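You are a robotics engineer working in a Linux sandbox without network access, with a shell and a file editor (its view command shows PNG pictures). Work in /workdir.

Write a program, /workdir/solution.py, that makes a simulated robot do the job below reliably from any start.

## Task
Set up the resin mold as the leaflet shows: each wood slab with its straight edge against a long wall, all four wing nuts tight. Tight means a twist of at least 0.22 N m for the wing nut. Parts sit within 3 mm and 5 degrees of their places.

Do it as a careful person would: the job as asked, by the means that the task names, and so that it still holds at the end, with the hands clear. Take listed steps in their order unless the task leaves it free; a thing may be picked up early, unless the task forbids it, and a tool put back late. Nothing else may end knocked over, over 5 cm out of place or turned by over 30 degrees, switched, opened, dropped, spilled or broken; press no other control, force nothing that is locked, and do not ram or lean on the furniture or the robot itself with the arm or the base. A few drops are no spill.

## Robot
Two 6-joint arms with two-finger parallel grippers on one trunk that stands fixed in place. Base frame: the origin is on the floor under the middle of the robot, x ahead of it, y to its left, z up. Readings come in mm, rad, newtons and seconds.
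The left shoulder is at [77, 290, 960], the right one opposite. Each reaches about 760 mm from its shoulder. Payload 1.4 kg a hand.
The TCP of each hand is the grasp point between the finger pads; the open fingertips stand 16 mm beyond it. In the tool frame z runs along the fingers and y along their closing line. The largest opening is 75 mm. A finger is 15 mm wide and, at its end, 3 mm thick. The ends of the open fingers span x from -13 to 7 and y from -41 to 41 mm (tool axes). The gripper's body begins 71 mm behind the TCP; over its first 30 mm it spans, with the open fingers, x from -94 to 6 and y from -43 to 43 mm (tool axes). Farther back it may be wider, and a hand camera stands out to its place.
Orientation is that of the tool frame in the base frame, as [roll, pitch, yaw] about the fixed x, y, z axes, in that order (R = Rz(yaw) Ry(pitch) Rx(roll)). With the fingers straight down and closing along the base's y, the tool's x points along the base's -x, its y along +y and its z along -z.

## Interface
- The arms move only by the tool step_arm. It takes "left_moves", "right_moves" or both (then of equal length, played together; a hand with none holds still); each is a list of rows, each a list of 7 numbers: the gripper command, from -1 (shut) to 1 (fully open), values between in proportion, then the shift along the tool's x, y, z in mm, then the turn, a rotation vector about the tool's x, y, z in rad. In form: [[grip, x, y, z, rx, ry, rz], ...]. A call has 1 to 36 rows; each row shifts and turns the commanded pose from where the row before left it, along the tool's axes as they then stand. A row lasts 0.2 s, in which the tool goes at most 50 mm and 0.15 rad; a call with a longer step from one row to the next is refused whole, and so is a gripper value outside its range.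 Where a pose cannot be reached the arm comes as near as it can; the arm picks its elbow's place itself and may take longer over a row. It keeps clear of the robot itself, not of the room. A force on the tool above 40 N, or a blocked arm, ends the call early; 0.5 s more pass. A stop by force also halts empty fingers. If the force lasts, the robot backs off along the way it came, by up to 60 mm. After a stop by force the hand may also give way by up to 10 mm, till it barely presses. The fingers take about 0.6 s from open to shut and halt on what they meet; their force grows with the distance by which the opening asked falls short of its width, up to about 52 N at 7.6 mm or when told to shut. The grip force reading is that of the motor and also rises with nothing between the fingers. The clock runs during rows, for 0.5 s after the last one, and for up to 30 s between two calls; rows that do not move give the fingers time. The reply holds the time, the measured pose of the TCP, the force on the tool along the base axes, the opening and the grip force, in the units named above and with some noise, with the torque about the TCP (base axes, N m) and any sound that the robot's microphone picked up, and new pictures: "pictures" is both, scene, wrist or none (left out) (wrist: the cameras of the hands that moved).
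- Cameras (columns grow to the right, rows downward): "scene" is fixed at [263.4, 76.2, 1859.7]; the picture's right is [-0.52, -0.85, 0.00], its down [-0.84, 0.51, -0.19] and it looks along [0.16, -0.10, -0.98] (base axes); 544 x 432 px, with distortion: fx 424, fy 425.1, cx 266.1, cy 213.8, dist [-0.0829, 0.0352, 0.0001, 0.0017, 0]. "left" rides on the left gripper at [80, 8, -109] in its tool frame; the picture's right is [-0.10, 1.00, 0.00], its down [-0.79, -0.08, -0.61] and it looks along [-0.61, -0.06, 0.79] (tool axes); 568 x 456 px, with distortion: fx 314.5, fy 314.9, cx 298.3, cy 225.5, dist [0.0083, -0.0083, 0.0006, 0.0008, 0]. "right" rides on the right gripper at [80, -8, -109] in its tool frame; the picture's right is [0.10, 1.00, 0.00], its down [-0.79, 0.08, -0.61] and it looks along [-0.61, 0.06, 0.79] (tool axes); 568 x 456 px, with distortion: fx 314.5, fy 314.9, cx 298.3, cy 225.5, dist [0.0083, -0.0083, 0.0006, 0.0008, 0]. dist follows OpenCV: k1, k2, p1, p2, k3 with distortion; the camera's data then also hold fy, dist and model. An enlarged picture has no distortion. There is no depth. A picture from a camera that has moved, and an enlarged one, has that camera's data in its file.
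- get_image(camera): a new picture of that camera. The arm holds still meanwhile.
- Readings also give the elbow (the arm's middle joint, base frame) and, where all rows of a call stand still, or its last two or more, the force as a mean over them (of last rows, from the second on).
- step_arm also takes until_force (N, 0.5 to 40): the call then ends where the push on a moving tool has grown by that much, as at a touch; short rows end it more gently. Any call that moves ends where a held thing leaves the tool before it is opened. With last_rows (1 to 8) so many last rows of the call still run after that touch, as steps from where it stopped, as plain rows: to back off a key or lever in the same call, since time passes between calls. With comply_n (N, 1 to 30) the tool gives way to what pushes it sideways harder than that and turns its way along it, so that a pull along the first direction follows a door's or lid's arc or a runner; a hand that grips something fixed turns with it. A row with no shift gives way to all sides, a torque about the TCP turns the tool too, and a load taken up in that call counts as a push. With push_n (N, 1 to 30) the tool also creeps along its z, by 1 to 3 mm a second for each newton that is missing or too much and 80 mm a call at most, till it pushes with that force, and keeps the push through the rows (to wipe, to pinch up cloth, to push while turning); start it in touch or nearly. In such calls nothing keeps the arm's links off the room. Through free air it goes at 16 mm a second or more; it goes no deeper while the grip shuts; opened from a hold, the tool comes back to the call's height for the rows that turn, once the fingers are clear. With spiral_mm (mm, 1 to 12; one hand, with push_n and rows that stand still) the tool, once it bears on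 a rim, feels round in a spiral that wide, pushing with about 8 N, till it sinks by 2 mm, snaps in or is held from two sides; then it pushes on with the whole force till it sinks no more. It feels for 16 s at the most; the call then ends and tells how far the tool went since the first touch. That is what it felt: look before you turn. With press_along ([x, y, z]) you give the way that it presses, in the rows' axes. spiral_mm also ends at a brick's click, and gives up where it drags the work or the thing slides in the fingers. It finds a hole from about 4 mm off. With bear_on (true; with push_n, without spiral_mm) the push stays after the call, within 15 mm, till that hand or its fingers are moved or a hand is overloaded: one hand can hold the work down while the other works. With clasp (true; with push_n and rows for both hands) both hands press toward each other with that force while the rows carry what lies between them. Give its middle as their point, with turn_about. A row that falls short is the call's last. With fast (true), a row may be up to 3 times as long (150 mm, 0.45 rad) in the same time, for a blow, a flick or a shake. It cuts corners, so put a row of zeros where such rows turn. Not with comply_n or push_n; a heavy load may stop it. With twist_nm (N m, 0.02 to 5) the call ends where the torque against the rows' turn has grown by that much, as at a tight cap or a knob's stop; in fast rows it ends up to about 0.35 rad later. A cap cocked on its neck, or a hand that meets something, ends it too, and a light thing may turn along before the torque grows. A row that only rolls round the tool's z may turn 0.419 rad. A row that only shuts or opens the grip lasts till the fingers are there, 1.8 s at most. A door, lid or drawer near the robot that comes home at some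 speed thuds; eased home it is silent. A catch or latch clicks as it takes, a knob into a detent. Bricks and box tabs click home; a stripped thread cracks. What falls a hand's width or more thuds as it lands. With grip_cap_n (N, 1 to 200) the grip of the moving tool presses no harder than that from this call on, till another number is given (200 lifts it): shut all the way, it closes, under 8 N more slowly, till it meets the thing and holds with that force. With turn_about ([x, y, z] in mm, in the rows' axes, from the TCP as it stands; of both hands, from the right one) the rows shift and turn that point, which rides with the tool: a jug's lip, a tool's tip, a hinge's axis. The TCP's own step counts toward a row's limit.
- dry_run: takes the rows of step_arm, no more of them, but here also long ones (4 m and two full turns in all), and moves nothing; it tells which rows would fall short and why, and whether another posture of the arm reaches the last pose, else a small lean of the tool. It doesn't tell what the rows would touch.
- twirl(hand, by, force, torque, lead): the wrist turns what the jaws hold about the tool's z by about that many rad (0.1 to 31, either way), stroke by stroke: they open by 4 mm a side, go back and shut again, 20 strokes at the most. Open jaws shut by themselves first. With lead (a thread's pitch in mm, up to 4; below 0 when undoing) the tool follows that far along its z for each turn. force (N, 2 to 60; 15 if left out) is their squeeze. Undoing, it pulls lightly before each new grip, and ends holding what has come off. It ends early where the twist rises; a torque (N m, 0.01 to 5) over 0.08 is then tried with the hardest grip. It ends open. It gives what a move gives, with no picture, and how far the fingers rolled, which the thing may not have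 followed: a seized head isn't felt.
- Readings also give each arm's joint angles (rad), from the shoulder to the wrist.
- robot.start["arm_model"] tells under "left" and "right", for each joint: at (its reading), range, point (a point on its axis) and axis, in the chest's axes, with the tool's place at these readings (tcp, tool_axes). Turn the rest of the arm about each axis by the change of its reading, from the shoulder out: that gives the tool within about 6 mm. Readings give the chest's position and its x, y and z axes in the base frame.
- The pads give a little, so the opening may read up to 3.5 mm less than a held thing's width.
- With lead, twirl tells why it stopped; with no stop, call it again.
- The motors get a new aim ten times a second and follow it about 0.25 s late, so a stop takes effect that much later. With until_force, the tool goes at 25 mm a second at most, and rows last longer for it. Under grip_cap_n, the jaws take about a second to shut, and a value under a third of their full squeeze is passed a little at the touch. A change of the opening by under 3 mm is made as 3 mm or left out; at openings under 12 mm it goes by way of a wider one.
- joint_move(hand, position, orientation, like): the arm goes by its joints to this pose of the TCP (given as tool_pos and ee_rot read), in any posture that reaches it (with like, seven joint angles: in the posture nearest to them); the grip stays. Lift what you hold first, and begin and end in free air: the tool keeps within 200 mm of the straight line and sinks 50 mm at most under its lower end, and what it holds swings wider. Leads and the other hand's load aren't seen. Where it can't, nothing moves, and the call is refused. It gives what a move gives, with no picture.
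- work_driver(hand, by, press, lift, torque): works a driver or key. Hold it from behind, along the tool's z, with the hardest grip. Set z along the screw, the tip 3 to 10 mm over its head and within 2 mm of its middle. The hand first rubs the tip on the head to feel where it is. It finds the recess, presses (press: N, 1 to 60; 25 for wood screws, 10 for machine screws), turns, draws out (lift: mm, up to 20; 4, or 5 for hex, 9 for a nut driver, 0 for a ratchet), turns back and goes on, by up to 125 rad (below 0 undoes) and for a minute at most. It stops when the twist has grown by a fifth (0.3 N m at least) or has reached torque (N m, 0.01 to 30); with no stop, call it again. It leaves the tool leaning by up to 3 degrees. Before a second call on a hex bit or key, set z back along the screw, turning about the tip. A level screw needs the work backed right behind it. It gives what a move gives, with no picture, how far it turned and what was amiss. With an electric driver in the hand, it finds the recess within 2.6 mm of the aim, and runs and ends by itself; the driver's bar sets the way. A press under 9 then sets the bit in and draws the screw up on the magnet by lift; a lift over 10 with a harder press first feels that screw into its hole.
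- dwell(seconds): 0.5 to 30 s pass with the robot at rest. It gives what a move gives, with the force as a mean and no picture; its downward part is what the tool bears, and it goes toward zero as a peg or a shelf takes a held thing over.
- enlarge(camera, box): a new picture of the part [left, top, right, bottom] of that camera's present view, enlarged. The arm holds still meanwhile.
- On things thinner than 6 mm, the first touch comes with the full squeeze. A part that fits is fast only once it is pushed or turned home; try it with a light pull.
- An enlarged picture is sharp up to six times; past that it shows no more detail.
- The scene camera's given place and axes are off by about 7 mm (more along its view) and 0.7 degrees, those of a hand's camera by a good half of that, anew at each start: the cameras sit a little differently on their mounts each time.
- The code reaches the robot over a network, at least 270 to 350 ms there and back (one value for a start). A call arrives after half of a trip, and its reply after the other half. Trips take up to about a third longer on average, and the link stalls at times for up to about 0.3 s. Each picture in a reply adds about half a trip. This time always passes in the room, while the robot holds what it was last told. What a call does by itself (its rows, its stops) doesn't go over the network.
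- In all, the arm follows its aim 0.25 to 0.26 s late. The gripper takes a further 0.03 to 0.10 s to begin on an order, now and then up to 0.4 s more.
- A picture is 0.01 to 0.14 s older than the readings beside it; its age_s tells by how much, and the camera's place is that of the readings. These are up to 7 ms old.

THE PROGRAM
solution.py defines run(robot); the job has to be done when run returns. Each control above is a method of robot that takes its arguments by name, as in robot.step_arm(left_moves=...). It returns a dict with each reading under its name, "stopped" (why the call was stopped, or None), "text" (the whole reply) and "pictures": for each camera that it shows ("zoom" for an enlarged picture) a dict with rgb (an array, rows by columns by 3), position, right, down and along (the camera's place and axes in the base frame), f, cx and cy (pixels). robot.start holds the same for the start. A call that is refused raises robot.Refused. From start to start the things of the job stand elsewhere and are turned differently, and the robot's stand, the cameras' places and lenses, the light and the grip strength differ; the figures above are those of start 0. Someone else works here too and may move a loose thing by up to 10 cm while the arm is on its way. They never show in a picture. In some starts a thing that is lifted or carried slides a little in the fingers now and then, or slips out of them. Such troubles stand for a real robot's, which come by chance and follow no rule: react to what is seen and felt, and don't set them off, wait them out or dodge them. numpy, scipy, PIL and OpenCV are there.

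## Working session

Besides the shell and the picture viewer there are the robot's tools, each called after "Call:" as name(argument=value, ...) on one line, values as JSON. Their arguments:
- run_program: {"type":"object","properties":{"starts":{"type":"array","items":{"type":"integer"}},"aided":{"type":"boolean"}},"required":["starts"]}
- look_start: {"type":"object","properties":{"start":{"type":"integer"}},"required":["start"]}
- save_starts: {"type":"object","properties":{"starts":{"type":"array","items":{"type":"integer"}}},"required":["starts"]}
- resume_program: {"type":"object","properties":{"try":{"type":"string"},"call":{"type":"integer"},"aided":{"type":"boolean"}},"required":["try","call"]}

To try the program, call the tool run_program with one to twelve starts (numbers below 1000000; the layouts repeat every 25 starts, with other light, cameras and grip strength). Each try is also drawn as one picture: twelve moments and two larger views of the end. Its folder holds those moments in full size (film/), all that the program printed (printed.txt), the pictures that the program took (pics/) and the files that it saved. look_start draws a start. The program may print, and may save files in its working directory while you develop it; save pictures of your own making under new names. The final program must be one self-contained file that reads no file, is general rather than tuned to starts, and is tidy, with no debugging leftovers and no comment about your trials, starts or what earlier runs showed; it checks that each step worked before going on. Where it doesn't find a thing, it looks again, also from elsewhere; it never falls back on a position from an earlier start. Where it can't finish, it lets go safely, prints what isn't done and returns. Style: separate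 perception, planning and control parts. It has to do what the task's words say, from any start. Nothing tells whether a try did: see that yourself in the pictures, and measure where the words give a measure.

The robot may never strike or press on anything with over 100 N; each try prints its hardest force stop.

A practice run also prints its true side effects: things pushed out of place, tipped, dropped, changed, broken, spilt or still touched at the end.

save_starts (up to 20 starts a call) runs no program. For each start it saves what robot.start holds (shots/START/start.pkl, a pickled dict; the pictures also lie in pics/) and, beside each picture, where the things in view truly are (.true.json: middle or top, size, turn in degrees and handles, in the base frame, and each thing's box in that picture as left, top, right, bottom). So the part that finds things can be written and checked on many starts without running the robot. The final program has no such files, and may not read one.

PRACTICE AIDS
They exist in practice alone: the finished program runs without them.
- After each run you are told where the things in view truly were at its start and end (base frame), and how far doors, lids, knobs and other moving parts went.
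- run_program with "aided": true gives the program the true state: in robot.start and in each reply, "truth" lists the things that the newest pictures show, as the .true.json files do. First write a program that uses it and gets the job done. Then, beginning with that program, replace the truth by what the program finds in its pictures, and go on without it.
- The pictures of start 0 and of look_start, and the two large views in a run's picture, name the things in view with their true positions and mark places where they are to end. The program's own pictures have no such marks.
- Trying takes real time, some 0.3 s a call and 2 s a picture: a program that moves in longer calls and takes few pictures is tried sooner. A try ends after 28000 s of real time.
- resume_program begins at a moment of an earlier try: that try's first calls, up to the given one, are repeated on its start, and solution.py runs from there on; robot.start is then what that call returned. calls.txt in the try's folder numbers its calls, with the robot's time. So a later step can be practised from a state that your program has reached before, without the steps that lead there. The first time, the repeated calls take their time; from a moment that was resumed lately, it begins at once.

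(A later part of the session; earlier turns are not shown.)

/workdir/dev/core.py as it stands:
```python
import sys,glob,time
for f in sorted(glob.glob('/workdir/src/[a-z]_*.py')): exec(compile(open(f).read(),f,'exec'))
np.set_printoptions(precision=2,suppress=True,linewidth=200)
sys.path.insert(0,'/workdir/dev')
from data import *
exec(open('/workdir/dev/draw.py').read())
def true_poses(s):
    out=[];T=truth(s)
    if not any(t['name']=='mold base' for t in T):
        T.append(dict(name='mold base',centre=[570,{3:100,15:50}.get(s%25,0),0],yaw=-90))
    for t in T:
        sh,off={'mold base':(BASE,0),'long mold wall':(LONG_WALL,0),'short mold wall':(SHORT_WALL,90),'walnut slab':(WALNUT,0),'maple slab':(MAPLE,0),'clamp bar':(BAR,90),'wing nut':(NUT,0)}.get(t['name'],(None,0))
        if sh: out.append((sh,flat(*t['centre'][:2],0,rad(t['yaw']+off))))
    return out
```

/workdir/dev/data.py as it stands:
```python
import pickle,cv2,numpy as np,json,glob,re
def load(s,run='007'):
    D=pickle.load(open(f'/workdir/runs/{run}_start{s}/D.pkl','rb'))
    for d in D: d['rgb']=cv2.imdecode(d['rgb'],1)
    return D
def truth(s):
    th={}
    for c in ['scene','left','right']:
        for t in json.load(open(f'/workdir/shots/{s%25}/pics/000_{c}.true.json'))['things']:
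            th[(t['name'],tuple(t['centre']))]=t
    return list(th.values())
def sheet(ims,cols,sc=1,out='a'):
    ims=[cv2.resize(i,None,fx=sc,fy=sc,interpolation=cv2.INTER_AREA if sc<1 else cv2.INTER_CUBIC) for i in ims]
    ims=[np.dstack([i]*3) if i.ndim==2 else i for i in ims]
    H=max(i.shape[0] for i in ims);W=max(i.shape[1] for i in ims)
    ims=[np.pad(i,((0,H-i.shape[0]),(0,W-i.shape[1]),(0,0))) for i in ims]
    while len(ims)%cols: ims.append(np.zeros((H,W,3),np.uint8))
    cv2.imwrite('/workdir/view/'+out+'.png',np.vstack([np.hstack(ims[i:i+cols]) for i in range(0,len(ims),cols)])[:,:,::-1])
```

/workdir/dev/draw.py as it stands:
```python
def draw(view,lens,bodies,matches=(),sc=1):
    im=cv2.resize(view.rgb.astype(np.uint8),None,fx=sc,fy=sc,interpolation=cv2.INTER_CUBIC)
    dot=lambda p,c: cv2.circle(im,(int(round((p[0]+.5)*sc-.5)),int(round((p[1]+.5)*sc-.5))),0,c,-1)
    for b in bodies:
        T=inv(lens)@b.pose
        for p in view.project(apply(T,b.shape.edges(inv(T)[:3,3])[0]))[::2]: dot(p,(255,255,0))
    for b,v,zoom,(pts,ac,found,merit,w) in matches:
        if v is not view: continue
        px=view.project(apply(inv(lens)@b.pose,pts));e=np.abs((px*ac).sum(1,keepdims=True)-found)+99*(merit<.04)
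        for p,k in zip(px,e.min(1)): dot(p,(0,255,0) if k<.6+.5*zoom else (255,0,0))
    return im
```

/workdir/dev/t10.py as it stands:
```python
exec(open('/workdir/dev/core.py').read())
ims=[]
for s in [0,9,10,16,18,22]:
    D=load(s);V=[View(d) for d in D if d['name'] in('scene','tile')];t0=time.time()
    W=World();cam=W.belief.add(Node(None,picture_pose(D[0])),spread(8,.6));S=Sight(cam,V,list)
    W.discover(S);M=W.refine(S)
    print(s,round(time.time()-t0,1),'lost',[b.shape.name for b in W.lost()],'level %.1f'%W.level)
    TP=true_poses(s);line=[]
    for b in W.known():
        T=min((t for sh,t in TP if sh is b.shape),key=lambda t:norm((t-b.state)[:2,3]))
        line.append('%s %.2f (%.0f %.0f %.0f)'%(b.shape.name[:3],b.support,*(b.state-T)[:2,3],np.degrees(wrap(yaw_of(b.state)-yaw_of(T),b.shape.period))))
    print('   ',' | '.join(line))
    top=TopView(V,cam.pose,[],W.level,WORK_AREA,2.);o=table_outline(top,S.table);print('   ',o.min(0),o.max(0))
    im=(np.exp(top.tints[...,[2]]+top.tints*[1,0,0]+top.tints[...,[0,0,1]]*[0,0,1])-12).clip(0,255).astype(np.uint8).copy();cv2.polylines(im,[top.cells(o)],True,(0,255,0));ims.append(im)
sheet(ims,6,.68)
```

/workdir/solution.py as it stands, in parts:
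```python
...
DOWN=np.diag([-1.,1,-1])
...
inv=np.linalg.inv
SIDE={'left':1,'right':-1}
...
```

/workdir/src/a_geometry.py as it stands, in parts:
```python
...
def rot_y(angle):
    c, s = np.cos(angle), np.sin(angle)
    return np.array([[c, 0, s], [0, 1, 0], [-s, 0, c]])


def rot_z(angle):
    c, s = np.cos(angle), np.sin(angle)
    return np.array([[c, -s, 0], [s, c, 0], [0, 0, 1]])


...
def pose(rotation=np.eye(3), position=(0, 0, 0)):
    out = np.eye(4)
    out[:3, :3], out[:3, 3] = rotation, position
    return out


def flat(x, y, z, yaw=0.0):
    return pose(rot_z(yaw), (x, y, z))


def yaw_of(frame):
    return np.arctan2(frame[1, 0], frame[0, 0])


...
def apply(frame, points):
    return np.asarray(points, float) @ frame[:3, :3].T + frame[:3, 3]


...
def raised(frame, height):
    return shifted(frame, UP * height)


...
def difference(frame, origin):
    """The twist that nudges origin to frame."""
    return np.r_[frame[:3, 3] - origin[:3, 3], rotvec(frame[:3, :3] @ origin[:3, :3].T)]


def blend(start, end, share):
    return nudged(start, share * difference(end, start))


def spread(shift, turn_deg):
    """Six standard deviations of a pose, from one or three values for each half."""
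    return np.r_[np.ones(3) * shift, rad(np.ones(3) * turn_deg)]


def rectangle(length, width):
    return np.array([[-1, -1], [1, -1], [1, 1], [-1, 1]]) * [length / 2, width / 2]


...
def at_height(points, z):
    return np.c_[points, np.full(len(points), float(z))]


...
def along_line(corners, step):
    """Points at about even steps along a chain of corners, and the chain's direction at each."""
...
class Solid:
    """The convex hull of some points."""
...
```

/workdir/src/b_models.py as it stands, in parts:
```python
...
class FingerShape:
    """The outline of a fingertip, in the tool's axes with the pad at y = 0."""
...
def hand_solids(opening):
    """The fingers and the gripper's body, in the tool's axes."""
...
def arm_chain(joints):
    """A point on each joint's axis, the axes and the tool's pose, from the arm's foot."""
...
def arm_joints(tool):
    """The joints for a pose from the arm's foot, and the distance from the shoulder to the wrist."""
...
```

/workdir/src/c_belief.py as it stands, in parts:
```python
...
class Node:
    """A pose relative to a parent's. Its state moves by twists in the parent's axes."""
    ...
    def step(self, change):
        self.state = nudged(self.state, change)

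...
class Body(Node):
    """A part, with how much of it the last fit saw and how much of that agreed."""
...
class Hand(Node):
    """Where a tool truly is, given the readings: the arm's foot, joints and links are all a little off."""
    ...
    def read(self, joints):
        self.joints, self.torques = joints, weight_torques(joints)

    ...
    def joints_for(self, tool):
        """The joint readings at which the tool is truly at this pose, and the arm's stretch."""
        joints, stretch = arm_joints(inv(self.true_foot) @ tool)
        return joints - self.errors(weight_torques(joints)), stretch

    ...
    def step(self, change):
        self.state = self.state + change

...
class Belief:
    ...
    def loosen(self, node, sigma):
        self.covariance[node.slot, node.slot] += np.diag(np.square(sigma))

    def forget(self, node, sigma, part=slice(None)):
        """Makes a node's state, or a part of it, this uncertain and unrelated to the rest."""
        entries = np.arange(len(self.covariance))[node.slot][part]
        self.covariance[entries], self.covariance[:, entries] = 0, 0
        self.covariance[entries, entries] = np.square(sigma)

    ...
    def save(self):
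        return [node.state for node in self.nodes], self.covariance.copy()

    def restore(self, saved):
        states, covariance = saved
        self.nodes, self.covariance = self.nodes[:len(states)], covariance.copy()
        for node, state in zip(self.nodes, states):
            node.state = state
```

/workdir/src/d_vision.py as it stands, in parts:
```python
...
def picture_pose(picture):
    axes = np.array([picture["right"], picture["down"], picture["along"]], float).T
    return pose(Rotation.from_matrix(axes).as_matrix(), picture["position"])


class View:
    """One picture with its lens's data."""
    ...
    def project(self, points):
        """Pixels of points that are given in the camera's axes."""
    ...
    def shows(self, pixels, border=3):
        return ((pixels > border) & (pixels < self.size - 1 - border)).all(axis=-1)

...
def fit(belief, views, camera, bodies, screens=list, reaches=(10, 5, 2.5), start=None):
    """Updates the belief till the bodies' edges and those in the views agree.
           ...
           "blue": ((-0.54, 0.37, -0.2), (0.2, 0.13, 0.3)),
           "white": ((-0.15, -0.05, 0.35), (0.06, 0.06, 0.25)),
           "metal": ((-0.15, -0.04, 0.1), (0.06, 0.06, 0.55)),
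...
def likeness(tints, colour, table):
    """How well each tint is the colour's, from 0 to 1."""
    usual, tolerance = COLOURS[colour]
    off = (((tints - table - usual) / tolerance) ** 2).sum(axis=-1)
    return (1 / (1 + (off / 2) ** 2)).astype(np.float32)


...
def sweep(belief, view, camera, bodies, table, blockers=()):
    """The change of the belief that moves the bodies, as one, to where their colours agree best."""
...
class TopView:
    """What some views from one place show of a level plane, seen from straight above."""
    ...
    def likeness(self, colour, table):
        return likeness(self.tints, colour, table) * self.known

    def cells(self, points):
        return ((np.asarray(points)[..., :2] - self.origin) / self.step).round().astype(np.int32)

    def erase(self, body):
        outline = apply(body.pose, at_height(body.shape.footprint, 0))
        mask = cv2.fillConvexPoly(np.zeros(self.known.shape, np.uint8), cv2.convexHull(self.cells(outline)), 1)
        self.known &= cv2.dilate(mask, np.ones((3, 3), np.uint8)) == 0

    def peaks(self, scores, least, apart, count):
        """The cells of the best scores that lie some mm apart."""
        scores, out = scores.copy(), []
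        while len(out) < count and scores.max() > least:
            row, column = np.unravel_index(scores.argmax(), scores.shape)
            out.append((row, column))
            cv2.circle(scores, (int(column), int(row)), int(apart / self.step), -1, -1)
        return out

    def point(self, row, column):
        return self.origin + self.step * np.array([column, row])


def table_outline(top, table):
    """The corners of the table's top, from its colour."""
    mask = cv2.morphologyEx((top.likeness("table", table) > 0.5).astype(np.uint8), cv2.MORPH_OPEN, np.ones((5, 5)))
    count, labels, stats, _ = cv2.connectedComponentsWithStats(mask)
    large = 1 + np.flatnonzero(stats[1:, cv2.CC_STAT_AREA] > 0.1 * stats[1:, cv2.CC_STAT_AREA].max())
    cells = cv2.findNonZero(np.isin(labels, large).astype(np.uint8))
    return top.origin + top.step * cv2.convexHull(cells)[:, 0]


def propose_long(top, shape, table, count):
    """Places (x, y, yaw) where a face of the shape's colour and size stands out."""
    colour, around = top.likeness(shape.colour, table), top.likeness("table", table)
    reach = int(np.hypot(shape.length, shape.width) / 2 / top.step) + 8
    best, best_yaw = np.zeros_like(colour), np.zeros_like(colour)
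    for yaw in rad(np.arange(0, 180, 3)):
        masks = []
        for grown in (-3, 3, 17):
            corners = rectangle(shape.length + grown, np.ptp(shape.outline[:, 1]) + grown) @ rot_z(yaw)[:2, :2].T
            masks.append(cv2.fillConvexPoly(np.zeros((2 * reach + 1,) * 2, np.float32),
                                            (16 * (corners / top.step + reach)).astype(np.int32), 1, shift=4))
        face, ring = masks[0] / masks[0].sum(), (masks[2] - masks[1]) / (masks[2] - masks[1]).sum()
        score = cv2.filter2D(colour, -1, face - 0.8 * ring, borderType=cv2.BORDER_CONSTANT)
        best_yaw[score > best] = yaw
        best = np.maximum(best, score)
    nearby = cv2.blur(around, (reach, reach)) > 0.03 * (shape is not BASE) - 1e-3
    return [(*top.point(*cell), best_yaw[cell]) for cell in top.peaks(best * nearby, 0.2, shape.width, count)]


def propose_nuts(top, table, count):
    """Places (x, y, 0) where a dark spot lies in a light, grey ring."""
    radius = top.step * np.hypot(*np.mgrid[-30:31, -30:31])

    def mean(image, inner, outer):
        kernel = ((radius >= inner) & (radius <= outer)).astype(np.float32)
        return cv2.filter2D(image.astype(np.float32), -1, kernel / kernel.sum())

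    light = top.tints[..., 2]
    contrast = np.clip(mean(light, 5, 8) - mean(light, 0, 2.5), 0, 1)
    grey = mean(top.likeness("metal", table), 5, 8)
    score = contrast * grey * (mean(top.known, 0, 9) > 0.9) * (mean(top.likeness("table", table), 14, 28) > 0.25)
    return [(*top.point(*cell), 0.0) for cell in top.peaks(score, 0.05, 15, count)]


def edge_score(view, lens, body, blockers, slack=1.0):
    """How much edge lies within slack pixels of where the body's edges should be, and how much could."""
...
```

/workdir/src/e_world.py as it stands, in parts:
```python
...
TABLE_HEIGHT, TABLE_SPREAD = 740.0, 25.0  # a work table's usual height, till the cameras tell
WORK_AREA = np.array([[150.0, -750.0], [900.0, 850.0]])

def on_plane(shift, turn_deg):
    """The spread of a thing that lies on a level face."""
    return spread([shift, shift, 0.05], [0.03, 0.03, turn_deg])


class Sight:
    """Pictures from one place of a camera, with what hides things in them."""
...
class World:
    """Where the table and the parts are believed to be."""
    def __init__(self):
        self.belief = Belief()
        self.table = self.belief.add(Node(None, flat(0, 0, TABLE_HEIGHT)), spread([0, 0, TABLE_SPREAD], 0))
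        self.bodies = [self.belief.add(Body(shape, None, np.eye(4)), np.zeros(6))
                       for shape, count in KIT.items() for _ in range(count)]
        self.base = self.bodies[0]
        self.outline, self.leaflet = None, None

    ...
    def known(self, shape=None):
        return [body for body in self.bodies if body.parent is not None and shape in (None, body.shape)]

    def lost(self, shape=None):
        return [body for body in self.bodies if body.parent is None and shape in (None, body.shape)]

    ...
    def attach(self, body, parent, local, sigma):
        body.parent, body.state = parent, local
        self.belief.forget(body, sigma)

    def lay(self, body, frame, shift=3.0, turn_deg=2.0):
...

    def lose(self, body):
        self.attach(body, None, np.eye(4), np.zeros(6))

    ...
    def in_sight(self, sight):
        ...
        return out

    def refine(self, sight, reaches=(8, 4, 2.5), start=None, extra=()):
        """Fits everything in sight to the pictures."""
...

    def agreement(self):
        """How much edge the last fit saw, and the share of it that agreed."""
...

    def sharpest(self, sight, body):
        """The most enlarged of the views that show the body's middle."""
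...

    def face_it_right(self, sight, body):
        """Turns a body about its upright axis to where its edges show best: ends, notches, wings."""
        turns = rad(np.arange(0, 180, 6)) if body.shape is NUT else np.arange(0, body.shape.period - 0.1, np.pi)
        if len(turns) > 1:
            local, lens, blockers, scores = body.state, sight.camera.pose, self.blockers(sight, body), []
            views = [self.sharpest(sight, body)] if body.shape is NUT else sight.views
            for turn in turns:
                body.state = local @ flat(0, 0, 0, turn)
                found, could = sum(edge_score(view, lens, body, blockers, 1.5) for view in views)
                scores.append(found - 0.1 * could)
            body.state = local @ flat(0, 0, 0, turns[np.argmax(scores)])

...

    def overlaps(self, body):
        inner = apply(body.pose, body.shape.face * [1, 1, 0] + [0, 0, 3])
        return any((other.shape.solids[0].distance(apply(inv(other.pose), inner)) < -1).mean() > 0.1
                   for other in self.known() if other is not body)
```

View /workdir/view/a.png

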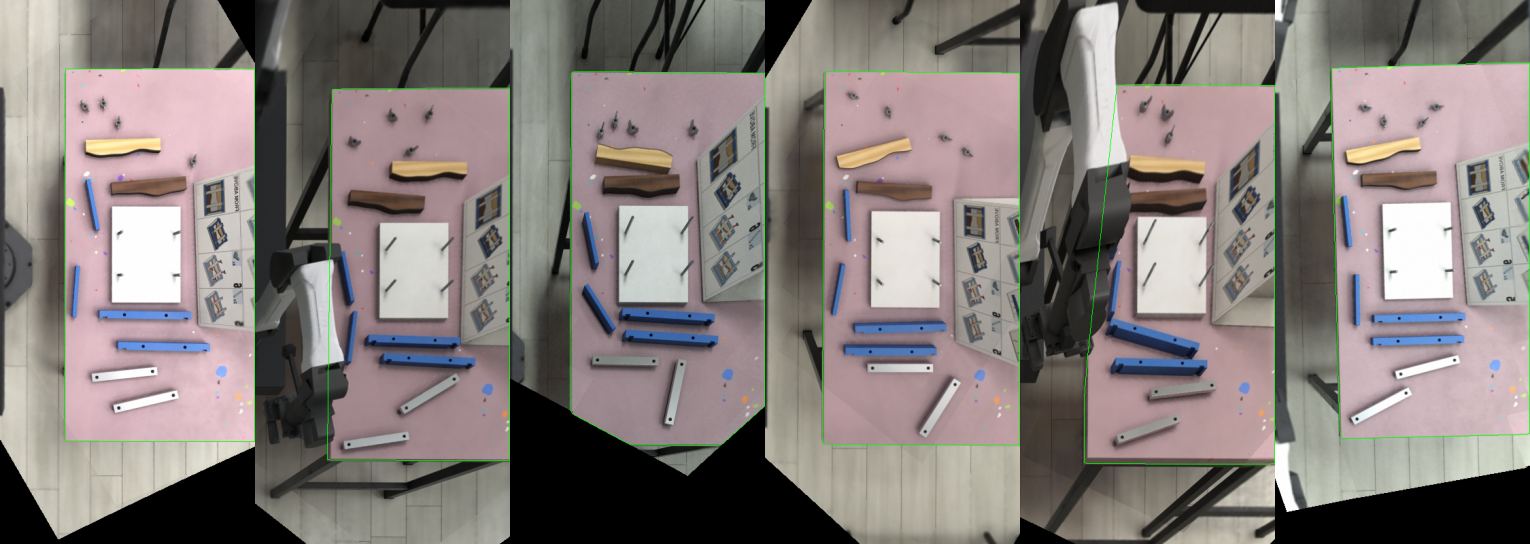

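```bash
cd /workdir; python - <<'EOF'
exec(open('/workdir/dev/core.py').read())
for s in range(25):
    T=truth(s);b=[t for t in T if t['name']=='mold base'];l=[t for t in T if 'leaflet' in t['name']]
    if b and l: print(s,np.array(l[0]['centre'])-b[0]['centre'],l[0]['size'],l[0]['yaw'],end=' | ')
print({t['name'] for s in range(25) for t in truth(s)})
s=open('src/e_world.py').read()
a=s.index('    def face_it_right');b=s.index('    def overlaps')
s=s[:a]+'''    def align_wings(self, sight, nut):
        """Turns a nut about its axis to where its wings show best."""
        local, lens, blockers, view = nut.state, sight.camera.pose, self.blockers(sight, nut), self.sharpest(sight, nut)
        turns, scores = rad(np.arange(0, 180, 6)), []
        for turn in turns:
            nut.state = local @ flat(0, 0, 0, turn)
            scores.append(edge_score(view, lens, nut, blockers, 1.5) @ [1, -0.1])
        nut.state = local @ flat(0, 0, 0, turns[np.argmax(scores)])

    def try_place(self, sight, body, place):
        """Fits a lost body from a proposed place; returns how well it agrees, and where."""
        before, nut = self.belief.save(), body.shape is NUT
        self.attach(body, self.table, place, on_plane(8, 15 if nut else 4))
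        blockers = self.blockers(sight, body)
        views = [self.sharpest(sight, body)] if nut else sight.views[1:] or sight.views
        for reaches in ((8, 4), (4, 2.5)):
            fit(self.belief, views, sight.camera, [body], lambda: blockers, reaches)
            if nut and reaches[0] == 8:
                self.align_wings(sight, body)
                self.belief.loosen(body, on_plane(2, 10))
        quality, place = body.support * min(1, body.seen / (25 if nut else 120)), body.state
        self.belief.restore(before)
        self.lose(body)
        return quality, place

    def discover(self, sight, shapes=KIT):
        """Searches the pictures for the parts that are lost."""
        for shape in shapes:
            if not self.lost(shape) or sight.table is None:
                continue
            top = TopView(sight.views, sight.camera.pose, sight.screens() + self.furniture, self.level + shape.height,
                          WORK_AREA, 1.0 if shape is NUT else 2.0)
            for body in self.known():
                top.erase(body)
            count = len(self.lost(shape)) + 2
            places = (propose_nuts(top, sight.table, count + 2) if shape is NUT
                      else propose_long(top, shape, sight.table, count))
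            trials = [self.try_place(sight, self.lost(shape)[0], flat(x, y, 0, yaw + turn))
                      for x, y, yaw in places for turn in np.arange(0, shape.period - 0.1, np.pi)]
            for quality, place in sorted(trials, key=lambda trial: -trial[0]):
                if self.lost(shape) and quality > LEAST_QUALITY:
                    body = self.lost(shape)[0]
                    self.lay(body, place, 6, 3)
                    if self.overlaps(body):
                        self.lose(body)
            if shape is BASE and self.known(BASE):
                self.refine(sight)
                self.note_leaflet()

    def note_leaflet(self):
        """The leaflet leans on its stand right behind the base's first place."""
        if not self.furniture:
            foot, top = box((132, 345), (-218, 218), [0]), box((215, 345), (-218, 218), [270])
            self.furniture = [(flat(*self.base.pose[:3, 3]), [Solid(np.vstack([foot, top]))], 0.0)]

'''+s[b:]
s=s.replace("self.outline, self.leaflet = None, None","self.outline, self.furniture = None, []")
s=s.replace("WORK_AREA = ","LEAST_QUALITY = 0.72\nWORK_AREA = ")
open('src/e_world.py','w').write(s)
s=open('src/d_vision.py').read()
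s=s.replace('''"white": ((-0.15, -0.05, 0.35), (0.06, 0.06, 0.25))''','''"white": ((-0.16, -0.05, 0.35), (0.08, 0.07, 0.25))''')
s=s.replace('''        score = cv2.filter2D(colour, -1, face - 0.8 * ring, borderType=cv2.BORDER_CONSTANT)
''','''        score = cv2.filter2D(colour, -1, face - 0.8 * ring, borderType=cv2.BORDER_CONSTANT)
        score *= 0.3 + 0.7 * cv2.filter2D(around, -1, ring)
''')
s=s.replace('''    nearby = cv2.blur(around, (reach, reach)) > 0.03 * (shape is not BASE) - 1e-3
''','').replace("top.peaks(best * nearby, 0.2, shape.width, count)","top.peaks(best, 0.1, shape.width, count)")
s=s.replace('''    score = contrast * grey * (mean(top.known, 0, 9) > 0.9) * (mean(top.likeness("table", table), 14, 28) > 0.25)
    return [(*top.point(*cell), 0.0) for cell in top.peaks(score, 0.05, 15, count)]''','''    score = contrast * grey * (mean(top.known, 0, 9) > 0.9) * mean(top.likeness("table", table), 14, 28)
    return [(*top.point(*cell), 0.0) for cell in top.peaks(score, 0.02, 15, count)]''')
open('src/d_vision.py','w').write(s)
EOF
python dev/t10.py | grep -v '^    \['
```

```text
13 [235. -22. 101.] [420.0, 193.0, 265.0] -91.0 | {'walnut slab', 'mold base', 'wing nut', 'short mold wall', 'maple slab', 'clamp bar', 'mold leaflet', 'long mold wall'}
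0 17.1 lost [] level 738.4
    mol 1.00 (5 -2 0) | lon 1.00 (4 -2 0) | lon 1.00 (5 -3 -0) | sho 1.00 (5 -3 0) | sho 1.00 (5 -4 0) | map 1.00 (6 -2 0) | wal 1.00 (5 -2 0) | cla 1.00 (4 -2 -0) | cla 1.00 (4 -2 -0) | win 0.96 (6 -2 -0) | win 0.95 (6 -2 0) | win 0.93 (6 -2 1) | win 0.92 (6 -2 -0)
9 18.0 lost [] level 739.9
    mol 1.00 (27 0 1) | lon 0.99 (24 0 1) | lon 0.99 (25 -0 0) | sho 1.00 (25 -2 0) | sho 0.99 (27 -2 0) | map 1.00 (30 2 0) | wal 1.00 (29 1 1) | cla 1.00 (23 1 0) | cla 1.00 (22 -1 1) | win 0.97 (32 -2 -2) | win 0.95 (33 1 -0) | win 0.97 (31 -1 0) | win 0.91 (33 -1 -1)
10 16.6 lost ['long wall'] level 738.2
    mol 1.00 (-7 11 -0) | lon 1.00 (-5 11 -1) | sho 1.00 (-6 11 -1) | sho 1.00 (-6 11 0) | map 1.00 (-9 11 -0) | wal 0.99 (-8 12 -0) | cla 1.00 (-5 11 -0) | cla 1.00 (-4 10 -1) | win 0.95 (-8 10 -0) | win 0.93 (-8 10 -1) | win 0.94 (-8 10 -1) | win 0.96 (-8 9 -0)
16 18.0 lost [] level 743.3
    mol 1.00 (-7 5 0) | lon 1.00 (-9 5 0) | lon 1.00 (-8 5 1) | sho 1.00 (-7 4 1) | sho 0.99 (-6 5 0) | map 1.00 (-6 5 0) | wal 0.98 (-6 6 0) | cla 1.00 (-9 5 -0) | cla 1.00 (-10 6 0) | win 0.94 (-5 6 0) | win 0.92 (-5 6 -0) | win 0.94 (-5 7 1) | win 0.93 (-5 7 0)
18 19.3 lost ['short wall', 'wing nut'] level 729.3
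    mol 0.98 (15 -7 0) | lon 1.00 (14 -8 -0) | lon 0.99 (13 -8 0) | sho 0.99 (15 -9 0) | map 1.00 (15 -6 0) | wal 1.00 (16 -6 0) | cla 0.99 (14 -7 0) | cla 1.00 (13 -9 0) | win 0.96 (17 -7 -1) | win 0.84 (17 -7 -6) | win 0.90 (17 -7 11)
22 17.2 lost ['long wall'] level 744.5
    mol 1.00 (-6 -14 -1) | lon 1.00 (0 -15 -1) | sho 1.00 (-7 -10 -1) | sho 1.00 (-2 -11 -2) | map 1.00 (-11 -11 -1) | wal 0.89 (-9 -12 -1) | cla 1.00 (1 -14 -1) | cla 1.00 (4 -12 -1) | win 0.92 (-13 -14 -2) | win 0.92 (-13 -11 -2) | win 0.93 (-13 -10 -1) | win 0.94 (-14 -14 -1)
```

```bash
cd /workdir; python - <<'EOF'
s=open('src/d_vision.py').read()
a=s.index('    def peaks(self');b=s.index('def table_outline')
s=s[:a]+'''    def places(self, scores, yaws, least, size, count):
        """The places (x, y, yaw) with the best scores, none within a rectangle of this size round another."""
        scores, out = scores.copy(), []
        while len(out) < count and scores.max() > least:
            row, column = np.unravel_index(scores.argmax(), scores.shape)
            out.append((*(self.origin + self.step * np.array([column, row])), yaws[row, column]))
            taken = apply(flat(*out[-1][:2], 0, out[-1][2]), at_height(rectangle(*size), 0))
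            cv2.fillConvexPoly(scores, self.cells(taken), -1)
        return out


'''+s[b:]
s=s.replace("return [(*top.point(*cell), best_yaw[cell]) for cell in top.peaks(best, 0.1, shape.width, count)]","return top.places(best, best_yaw, 0.1, (1.5 * shape.length, 2 * shape.width), count)")
s=s.replace("return [(*top.point(*cell), 0.0) for cell in top.peaks(score, 0.02, 15, count)]","return top.places(score, 0 * score, 0.02, (26, 26), count)")
open('src/d_vision.py','w').write(s)
s=open('src/e_world.py').read()
s=s.replace("(-218, 218)","(-230, 230)")
open('src/e_world.py','w').write(s)
EOF
cat > src/g_control.py <<'EOF'
# ======================================================================================
# Control: the arms
# ======================================================================================
STIFFNESS = np.array([80.0, 80.0, 80.0, 12.0, 10.0, 10.0])  # N m per rad
STICTION = np.array([3.5, 12.0, 7.0, 6.0, 4.5, 5.0]) / 1000  # how far a joint's aim leads it


class Mishap(Exception):
    """A step did not work out."""


class Arm:
    """One arm with its gripper and camera. Poses are true ones, as the belief has them."""

    def __init__(self, rig, name):
        self.rig, self.name, start, belief = rig, name, rig.reply, rig.world.belief
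        foot = pose(position=np.add(start["chest position"], (60, 300 * SIDE[name], 0)))
        self.hand = belief.add(Hand(foot), Hand.SPREAD)
        mount = inv(self.read_pose()) @ picture_pose(start["pictures"][name])
        self.camera = belief.add(Node(self.hand, mount), spread(3.5, 0.3))
        self.note_readings()
        self.aim, self.order = self.joints, self.opening
        self.sag, self.stuck = np.zeros(6), np.zeros(6)
        self.fingers_seen, self.load = False, None

    def reading(self, what):
        return self.rig.reply[f"{self.name}_{what}"]

    def read_pose(self):
        return pose(Rotation.from_euler("xyz", self.reading("ee_rot")).as_matrix(), self.reading("tool_pos"))

    def note_readings(self):
        self.joints = arm_joints(inv(self.hand.foot) @ self.read_pose())[0]
        self.opening = self.reading("grip_width")
        self.hand.read(self.joints)

    @property
    def pose(self):
        return self.hand.pose

    def rows(self, aims, pace, turn_pace):
        """Rows of step_arm that lead through the aims of the joints."""
        rows, joints, grip = [], self.aim, float(np.clip(2 * self.order / FULL_OPENING - 1, -1, 1))
        for aim in aims:
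            for count in itertools.count(1):
                frames = [arm_chain(joints + (aim - joints) * i / count)[2] for i in range(count + 1)]
                steps = [difference(inv(a) @ b, np.eye(4)) for a, b in zip(frames, frames[1:])]
                if all(norm(step[:3]) <= pace and norm(step[3:]) <= turn_pace for step in steps):
                    break
            rows += [[grip, *map(float, step)] for step in steps]
            joints = aim
        return rows

    def drive(self, aims, pace=35.0, turn_pace=0.13, look=False, **options):
        """Leads the joints' aim through the given values."""
        rows = self.rows(aims, pace, turn_pace)
        for first in range(0, len(rows), 36):
            pictures = "wrist" if look and first + 36 >= len(rows) else "none"
            reply = self.rig.call("step_arm", **{self.name + "_moves": rows[first:first + 36]}, pictures=pictures, **options)
            if reply["stopped"]:
                self.aim, self.sag, self.stuck = self.joints, np.zeros(6), np.zeros(6)
                raise Mishap(f"the {self.name} arm was stopped: {reply['stopped']}")
        self.aim = aims[-1]

    def lead(self, start, end):
        """By how much the aim must lead for the joints to go from start to end against friction."""
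        return np.clip(self.stuck + 3 * (end - start), -STICTION, STICTION)

    def travel(self, path, learn=0.7, **options):
        """Moves freely through the joint readings of the path."""
        aims, start = [], self.joints
        for joints in path:
            self.stuck = self.lead(start, joints)
            aims.append(joints + self.sag + self.stuck)
            start = joints
        self.drive(aims, **options)
        self.sag = self.sag + learn * (path[-1] - self.joints)

    def line(self, start, end, step=25.0):
        """Joint readings along the straight way between two poses."""
        way = difference(end, start)
        count = max(1, int(np.ceil(max(norm(way[:3]) / step, norm(way[3:]) / 0.12))))
        return [self.hand.joints_for(blend(start, end, (i + 1) / count))[0] for i in range(count)]

    def move(self, *targets, **options):
        """Moves freely along straight ways through the poses."""
        starts = (self.pose, *targets)
        self.travel([joints for a, b in zip(starts, targets) for joints in self.line(a, b)], **options)

    def miss(self, target):
        return difference(target, self.pose)

    def settle(self, target, across=0.8, along=1.5, tries=4):
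        """Corrects till the tool is within so many mm of the pose, sideways and in height."""
        for _ in range(tries):
            miss = self.miss(target)
            if norm(miss[:2]) < across and abs(miss[2]) < along and norm(miss[3:]) < 0.012:
                break
            self.move(target, learn=0.5)

    def set_opening(self, opening, **options):
        self.order = opening
        self.drive([self.aim], **options)

    def screens(self):
        """What of the hand hides things from its camera."""
        return [(self.pose, hand_solids(self.opening), 1.5 if self.fingers_seen else 7.0)]

    def body_screens(self):
        """What of the arm hides things from other cameras."""
        points = apply(self.hand.true_foot, arm_chain(self.joints)[0])
        joints = [points[0] - 150 * UP, *points[1:5], apply(self.pose, (-30, 0, -70)), self.camera.pose[:3, 3]]
        links = [Solid(np.vstack([a + box(*[(-42, 42)] * 3), b + box(*[(-42, 42)] * 3)])) for a, b in zip(joints, joints[1:])]
        return [(np.eye(4), links, 0.0), (self.pose, hand_solids(self.opening), 5.0)]


class Rig:
    """The robot with its two arms and three cameras."""

    def __init__(self, robot, world):
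        self.robot, self.world, self.reply = robot, world, robot.start
        self.arms = [Arm(self, name) for name in SIDE]
        self.scene_camera = world.belief.add(Node(None, picture_pose(robot.start["pictures"]["scene"])), spread(8, 0.6))

    def call(self, control, **arguments):
        reply = getattr(self.robot, control)(**arguments)
        if "left_tool_pos" in reply:
            self.reply = reply
            for arm in self.arms:
                arm.note_readings()
        return reply

    def picture(self, camera):
        return View(self.call("get_image", camera=camera)["pictures"][camera])

    def enlarged(self, camera, view, centre, times):
        """An enlarged picture round a pixel of the camera's whole view."""
        size = view.size / times
        corner = np.clip(centre - size / 2, 0, view.size - size)
        box_ = [int(value) for value in (*corner, *(corner + size))]
        return View(self.robot.enlarge(camera=camera, box=box_)["pictures"]["zoom"])

    def scene_sight(self, area=None, grain=1.1):
        """The scene camera's picture, with enlarged ones of about grain mm a pixel that cover the points of the area."""
        view = self.picture("scene")
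        screens = [screen for arm in self.arms for screen in arm.body_screens()]
        sight = Sight(self.scene_camera, [view], lambda: list(screens))
        if area is None:
            return sight
        local = apply(inv(self.scene_camera.pose), area)
        times = np.clip(np.median(local[:, 2]) / view.focal[0] / grain, 1.5, 6)
        pixels = view.project(local)
        pixels, size = pixels[view.shows(pixels, 0)], view.size / times
        while len(pixels) > 0.02 * len(area):
            corner = pixels[pixels[:, 1].argmin()]
            band = pixels[pixels[:, 1] < corner[1] + size[1] - 6]
            centre = np.array([band[:, 0].min(), corner[1]]) - 3 + size / 2
            sight.views.append(self.enlarged("scene", view, centre, times))
            pixels = pixels[(np.abs(pixels - centre) > size / 2 - 2).any(axis=1)]
        return sight

    def hand_sight(self, arm, close_up=None, times=3.0):
        """The picture that came with the arm's last move, or a new one, and an enlarged one round a point."""
        picture = self.reply["pictures"].get(arm.name)
        views = [View(picture) if picture else self.picture(arm.name)]
        if close_up is not None:
            views.append(self.enlarged(arm.name, views[0], views[0].project(apply(inv(arm.camera.pose), close_up)), times))
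        self.world.belief.forget(arm.hand, Hand.PLAY_SPREAD, Hand.PLAY)
        arm.hand.state = arm.hand.state * (np.arange(len(arm.hand.state)) < Hand.PLAY.start)
        return Sight(arm.camera, views, arm.screens)


EOF
cat > src/f_planning.py <<'EOF'
# ======================================================================================
# Planning
# ======================================================================================
MOST_STRETCH = 506.0


def hanging(hand, point, lean=0.0, roll=0.0):
    """The tool pointing down at a point; at no roll its camera is toward the arm's foot, and it leans that way."""
    azimuth = np.arctan2(*(np.asarray(point) - hand.foot[:3, 3])[1::-1])
    return pose(rot_z(azimuth) @ rot_y(-lean) @ rot_z(roll) @ DOWN, point)


def strain(hand, tool):
    """How near the arm's limits the pose is: 0 is easy, infinite is beyond them."""
    joints, stretch = hand.joints_for(tool)
    room = np.minimum(joints - JOINT_LIMITS[0], JOINT_LIMITS[1] - joints).min()
    if stretch > MOST_STRETCH or room < 0.05:
        return np.inf
    return max(0, (stretch - 470) / 36) ** 2 + max(0, (0.2 - room) / 0.15) ** 2


def parking_pose(hand, eye):
    """A folded pose, out to the arm's own side, that hides least of the work area from the eye."""
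    spots = np.array([(x, y, TABLE_HEIGHT) for x in range(300, 700, 40) for y in range(-500, 700, 40)], float)
    rays = (spots - eye) / norm(spots - eye, axis=1, keepdims=True)
    options = []
    for azimuth, height in itertools.product(rad(np.arange(15, 101, 17)), (930, 1010)):
        way = np.sign(hand.foot[1, 3]) * azimuth
        tool = hanging(hand, (*(hand.foot[:2, 3] + 200 * np.array([np.cos(way), np.sin(way)])), height))
        joints = apply(hand.foot, arm_chain(hand.joints_for(tool)[0])[0])
        links = along_line([*joints[1:5], tool[:3, 3]], 30)[0] - eye
        hidden_share = (norm(np.cross(links[:, None], rays), axis=2).min(axis=0) < 60).mean()
        options.append((hidden_share + 0.01 * abs(azimuth - 1) + strain(hand, tool), tool))
    return min(options, key=lambda option: option[0])[1]


EOF
cat > dev/mk.py <<'EOF'
import sys,glob
src=''.join(open(f).read() for f in sorted(glob.glob('/workdir/src/[a-z]_*.py')))
for f in sys.argv[1:]: src+='\n'+open('/workdir/dev/'+f).read()
open('/workdir/solution.py','w').write(src.rstrip()+'\n');compile(src,'s','exec')
EOF
cat > dev/dbg.py <<'EOF'
import pickle,time,traceback
np.set_printoptions(precision=1,suppress=True,linewidth=200)
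LOGF=open('log.txt','w')
def log(*a):
    print(*a,file=LOGF,flush=True)
class Recorder:
    """keeps all replies so that the program can be replayed offline"""
    def __init__(s,robot): s.r=robot;s.start=robot.start;s.Refused=robot.Refused;s.f=open('calls.pkl','wb');s.n=0;s.keep('start',{},robot.start)
    def keep(s,name,k,reply):
        d=dict(reply);d['pictures']={c:{**p,'rgb':cv2.imencode('.png',p['rgb'])[1]} for c,p in reply.get('pictures',{}).items()}
        pickle.dump((name,k,d),s.f);s.f.flush()
    def __getattr__(s,name):
        def f(**k):
            r=getattr(s.r,name)(**k);s.n+=1;s.keep(name,k,r);return r
        return f
def deg6(t): return np.asarray(t)*[1,1,1,57.3,57.3,57.3]
EOF
cat > dev/x1.py <<'EOF'
def look(rig,arm,wide=False):
    W=rig.world;S=rig.hand_sight(arm)
    if not arm.fingers_seen:
        saved=W.belief.save();F=[Body(FingerShape(k),arm.hand,pose(position=(0,k*arm.opening/2,0))) for k in (-1,1)]
        fit(W.belief,S.views,arm.camera,F,reaches=(20,12,6,3,2.5));arm.fingers_seen=min(f.support for f in F)>.85
        if not arm.fingers_seen: W.belief.restore(saved)
    B=[b for b in W.in_sight(S) if b.shape is not NUT];T0=arm.pose
    st=sweep(W.belief,S.views[0],arm.camera,B,S.table,S.screens()) if wide else None
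    W.refine(S,start=st)
    log(arm.name,'look',arm.fingers_seen,'moved',deg6(difference(arm.pose,T0)),'agree %.0f %.2f'%W.agreement(),' '.join('%s %.0f %.2f'%(b.shape.name[:3],b.seen,b.support) for b in W.bodies if b.seen))
    return S
def setup(robot):
    W=World();rig=Rig(robot,W)
    for arm in rig.arms:
        arm.park=parking_pose(arm.hand,rig.scene_camera.pose[:3,3]);arm.travel([arm.hand.joints_for(arm.park)[0]],pace=48,turn_pace=.148)
    area=np.array([(x,y,750) for x in range(230,800,20) for y in range(-520,740,20)],float)
    S=rig.scene_sight();top=TopView(S.views,S.camera.pose,[],W.level,WORK_AREA,3.);o=table_outline(top,S.table)
    area=area[[cv2.pointPolygonTest(o.astype(np.float32),tuple(p[:2]),True)>25 for p in area]]
    S=rig.scene_sight(area);W.discover(S);W.refine(S);log('tiles',len(S.views),'lost',[b.shape.name for b in W.lost()],W.level)
    c=W.base.pose[:3,3]
    for arm in rig.arms:
        s=SIDE[arm.name]
        for i,(dx,dy,z,lean,roll) in enumerate([(-170,40,960,12,0),(-170,270,960,10,0),(-130,170,880,5,75),(-150,120,880,5,-75),(-120,20,870,22,20)]):
            p=c+[dx,s*dy,0];p[2]=z
            T=hanging(arm.hand,p,rad(lean),rad(roll))
            while strain(arm.hand,T)==np.inf: p[:2]+=(arm.hand.foot[:2,3]-p[:2])*.03;T=hanging(arm.hand,p,rad(lean),rad(roll))
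            arm.travel([arm.hand.joints_for(T)[0]],pace=48,turn_pace=.148,look=True)
            S=look(rig,arm,wide=i<1)
            if i<2: W.discover(S)
        log(arm.hand.state[:6]*[1,1,1,1e3,1e3,1e3],arm.hand.state[6:18]*1e3)
        arm.travel([arm.hand.joints_for(arm.park)[0]],pace=48,turn_pace=.148)
    for b in W.known(): log(b.shape.name,b.pose[:3,3],round(np.degrees(yaw_of(b.pose)),1))
    return W,rig
def run(robot):
    W,rig=setup(Recorder(robot))
    rng=np.random.default_rng(1)
    arm=rig.arms[0]
    for k in range(3):
        T=hanging(arm.hand,[rng.uniform(380,480),rng.uniform(100,300),850],rad(8),rad(rng.uniform(-90,90)))
        arm.travel([arm.hand.joints_for(raised(T,50))[0]]);arm.move(T);line=[deg6(arm.miss(T))]
        for i in range(4): arm.move(T,learn=.5);line.append(arm.miss(T)[:3])
        T=raised(T,-10);arm.move(T,pace=4);line.append(arm.miss(T)[:3])
        log('servo',*line)
    pickle.dump([(b.shape.name,b.pose) for b in W.known()],open('map.pkl','wb'))
EOF
python dev/mk.py dbg.py x1.py; python dev/t10.py | grep lost
```

```text
0 20.0 lost [] level 738.4
9 18.9 lost [] level 739.9
10 17.6 lost ['long wall'] level 738.2
16 17.9 lost [] level 743.3
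18 19.2 lost ['short wall', 'wing nut'] level 729.2
22 20.8 lost ['long wall'] level 744.5
```

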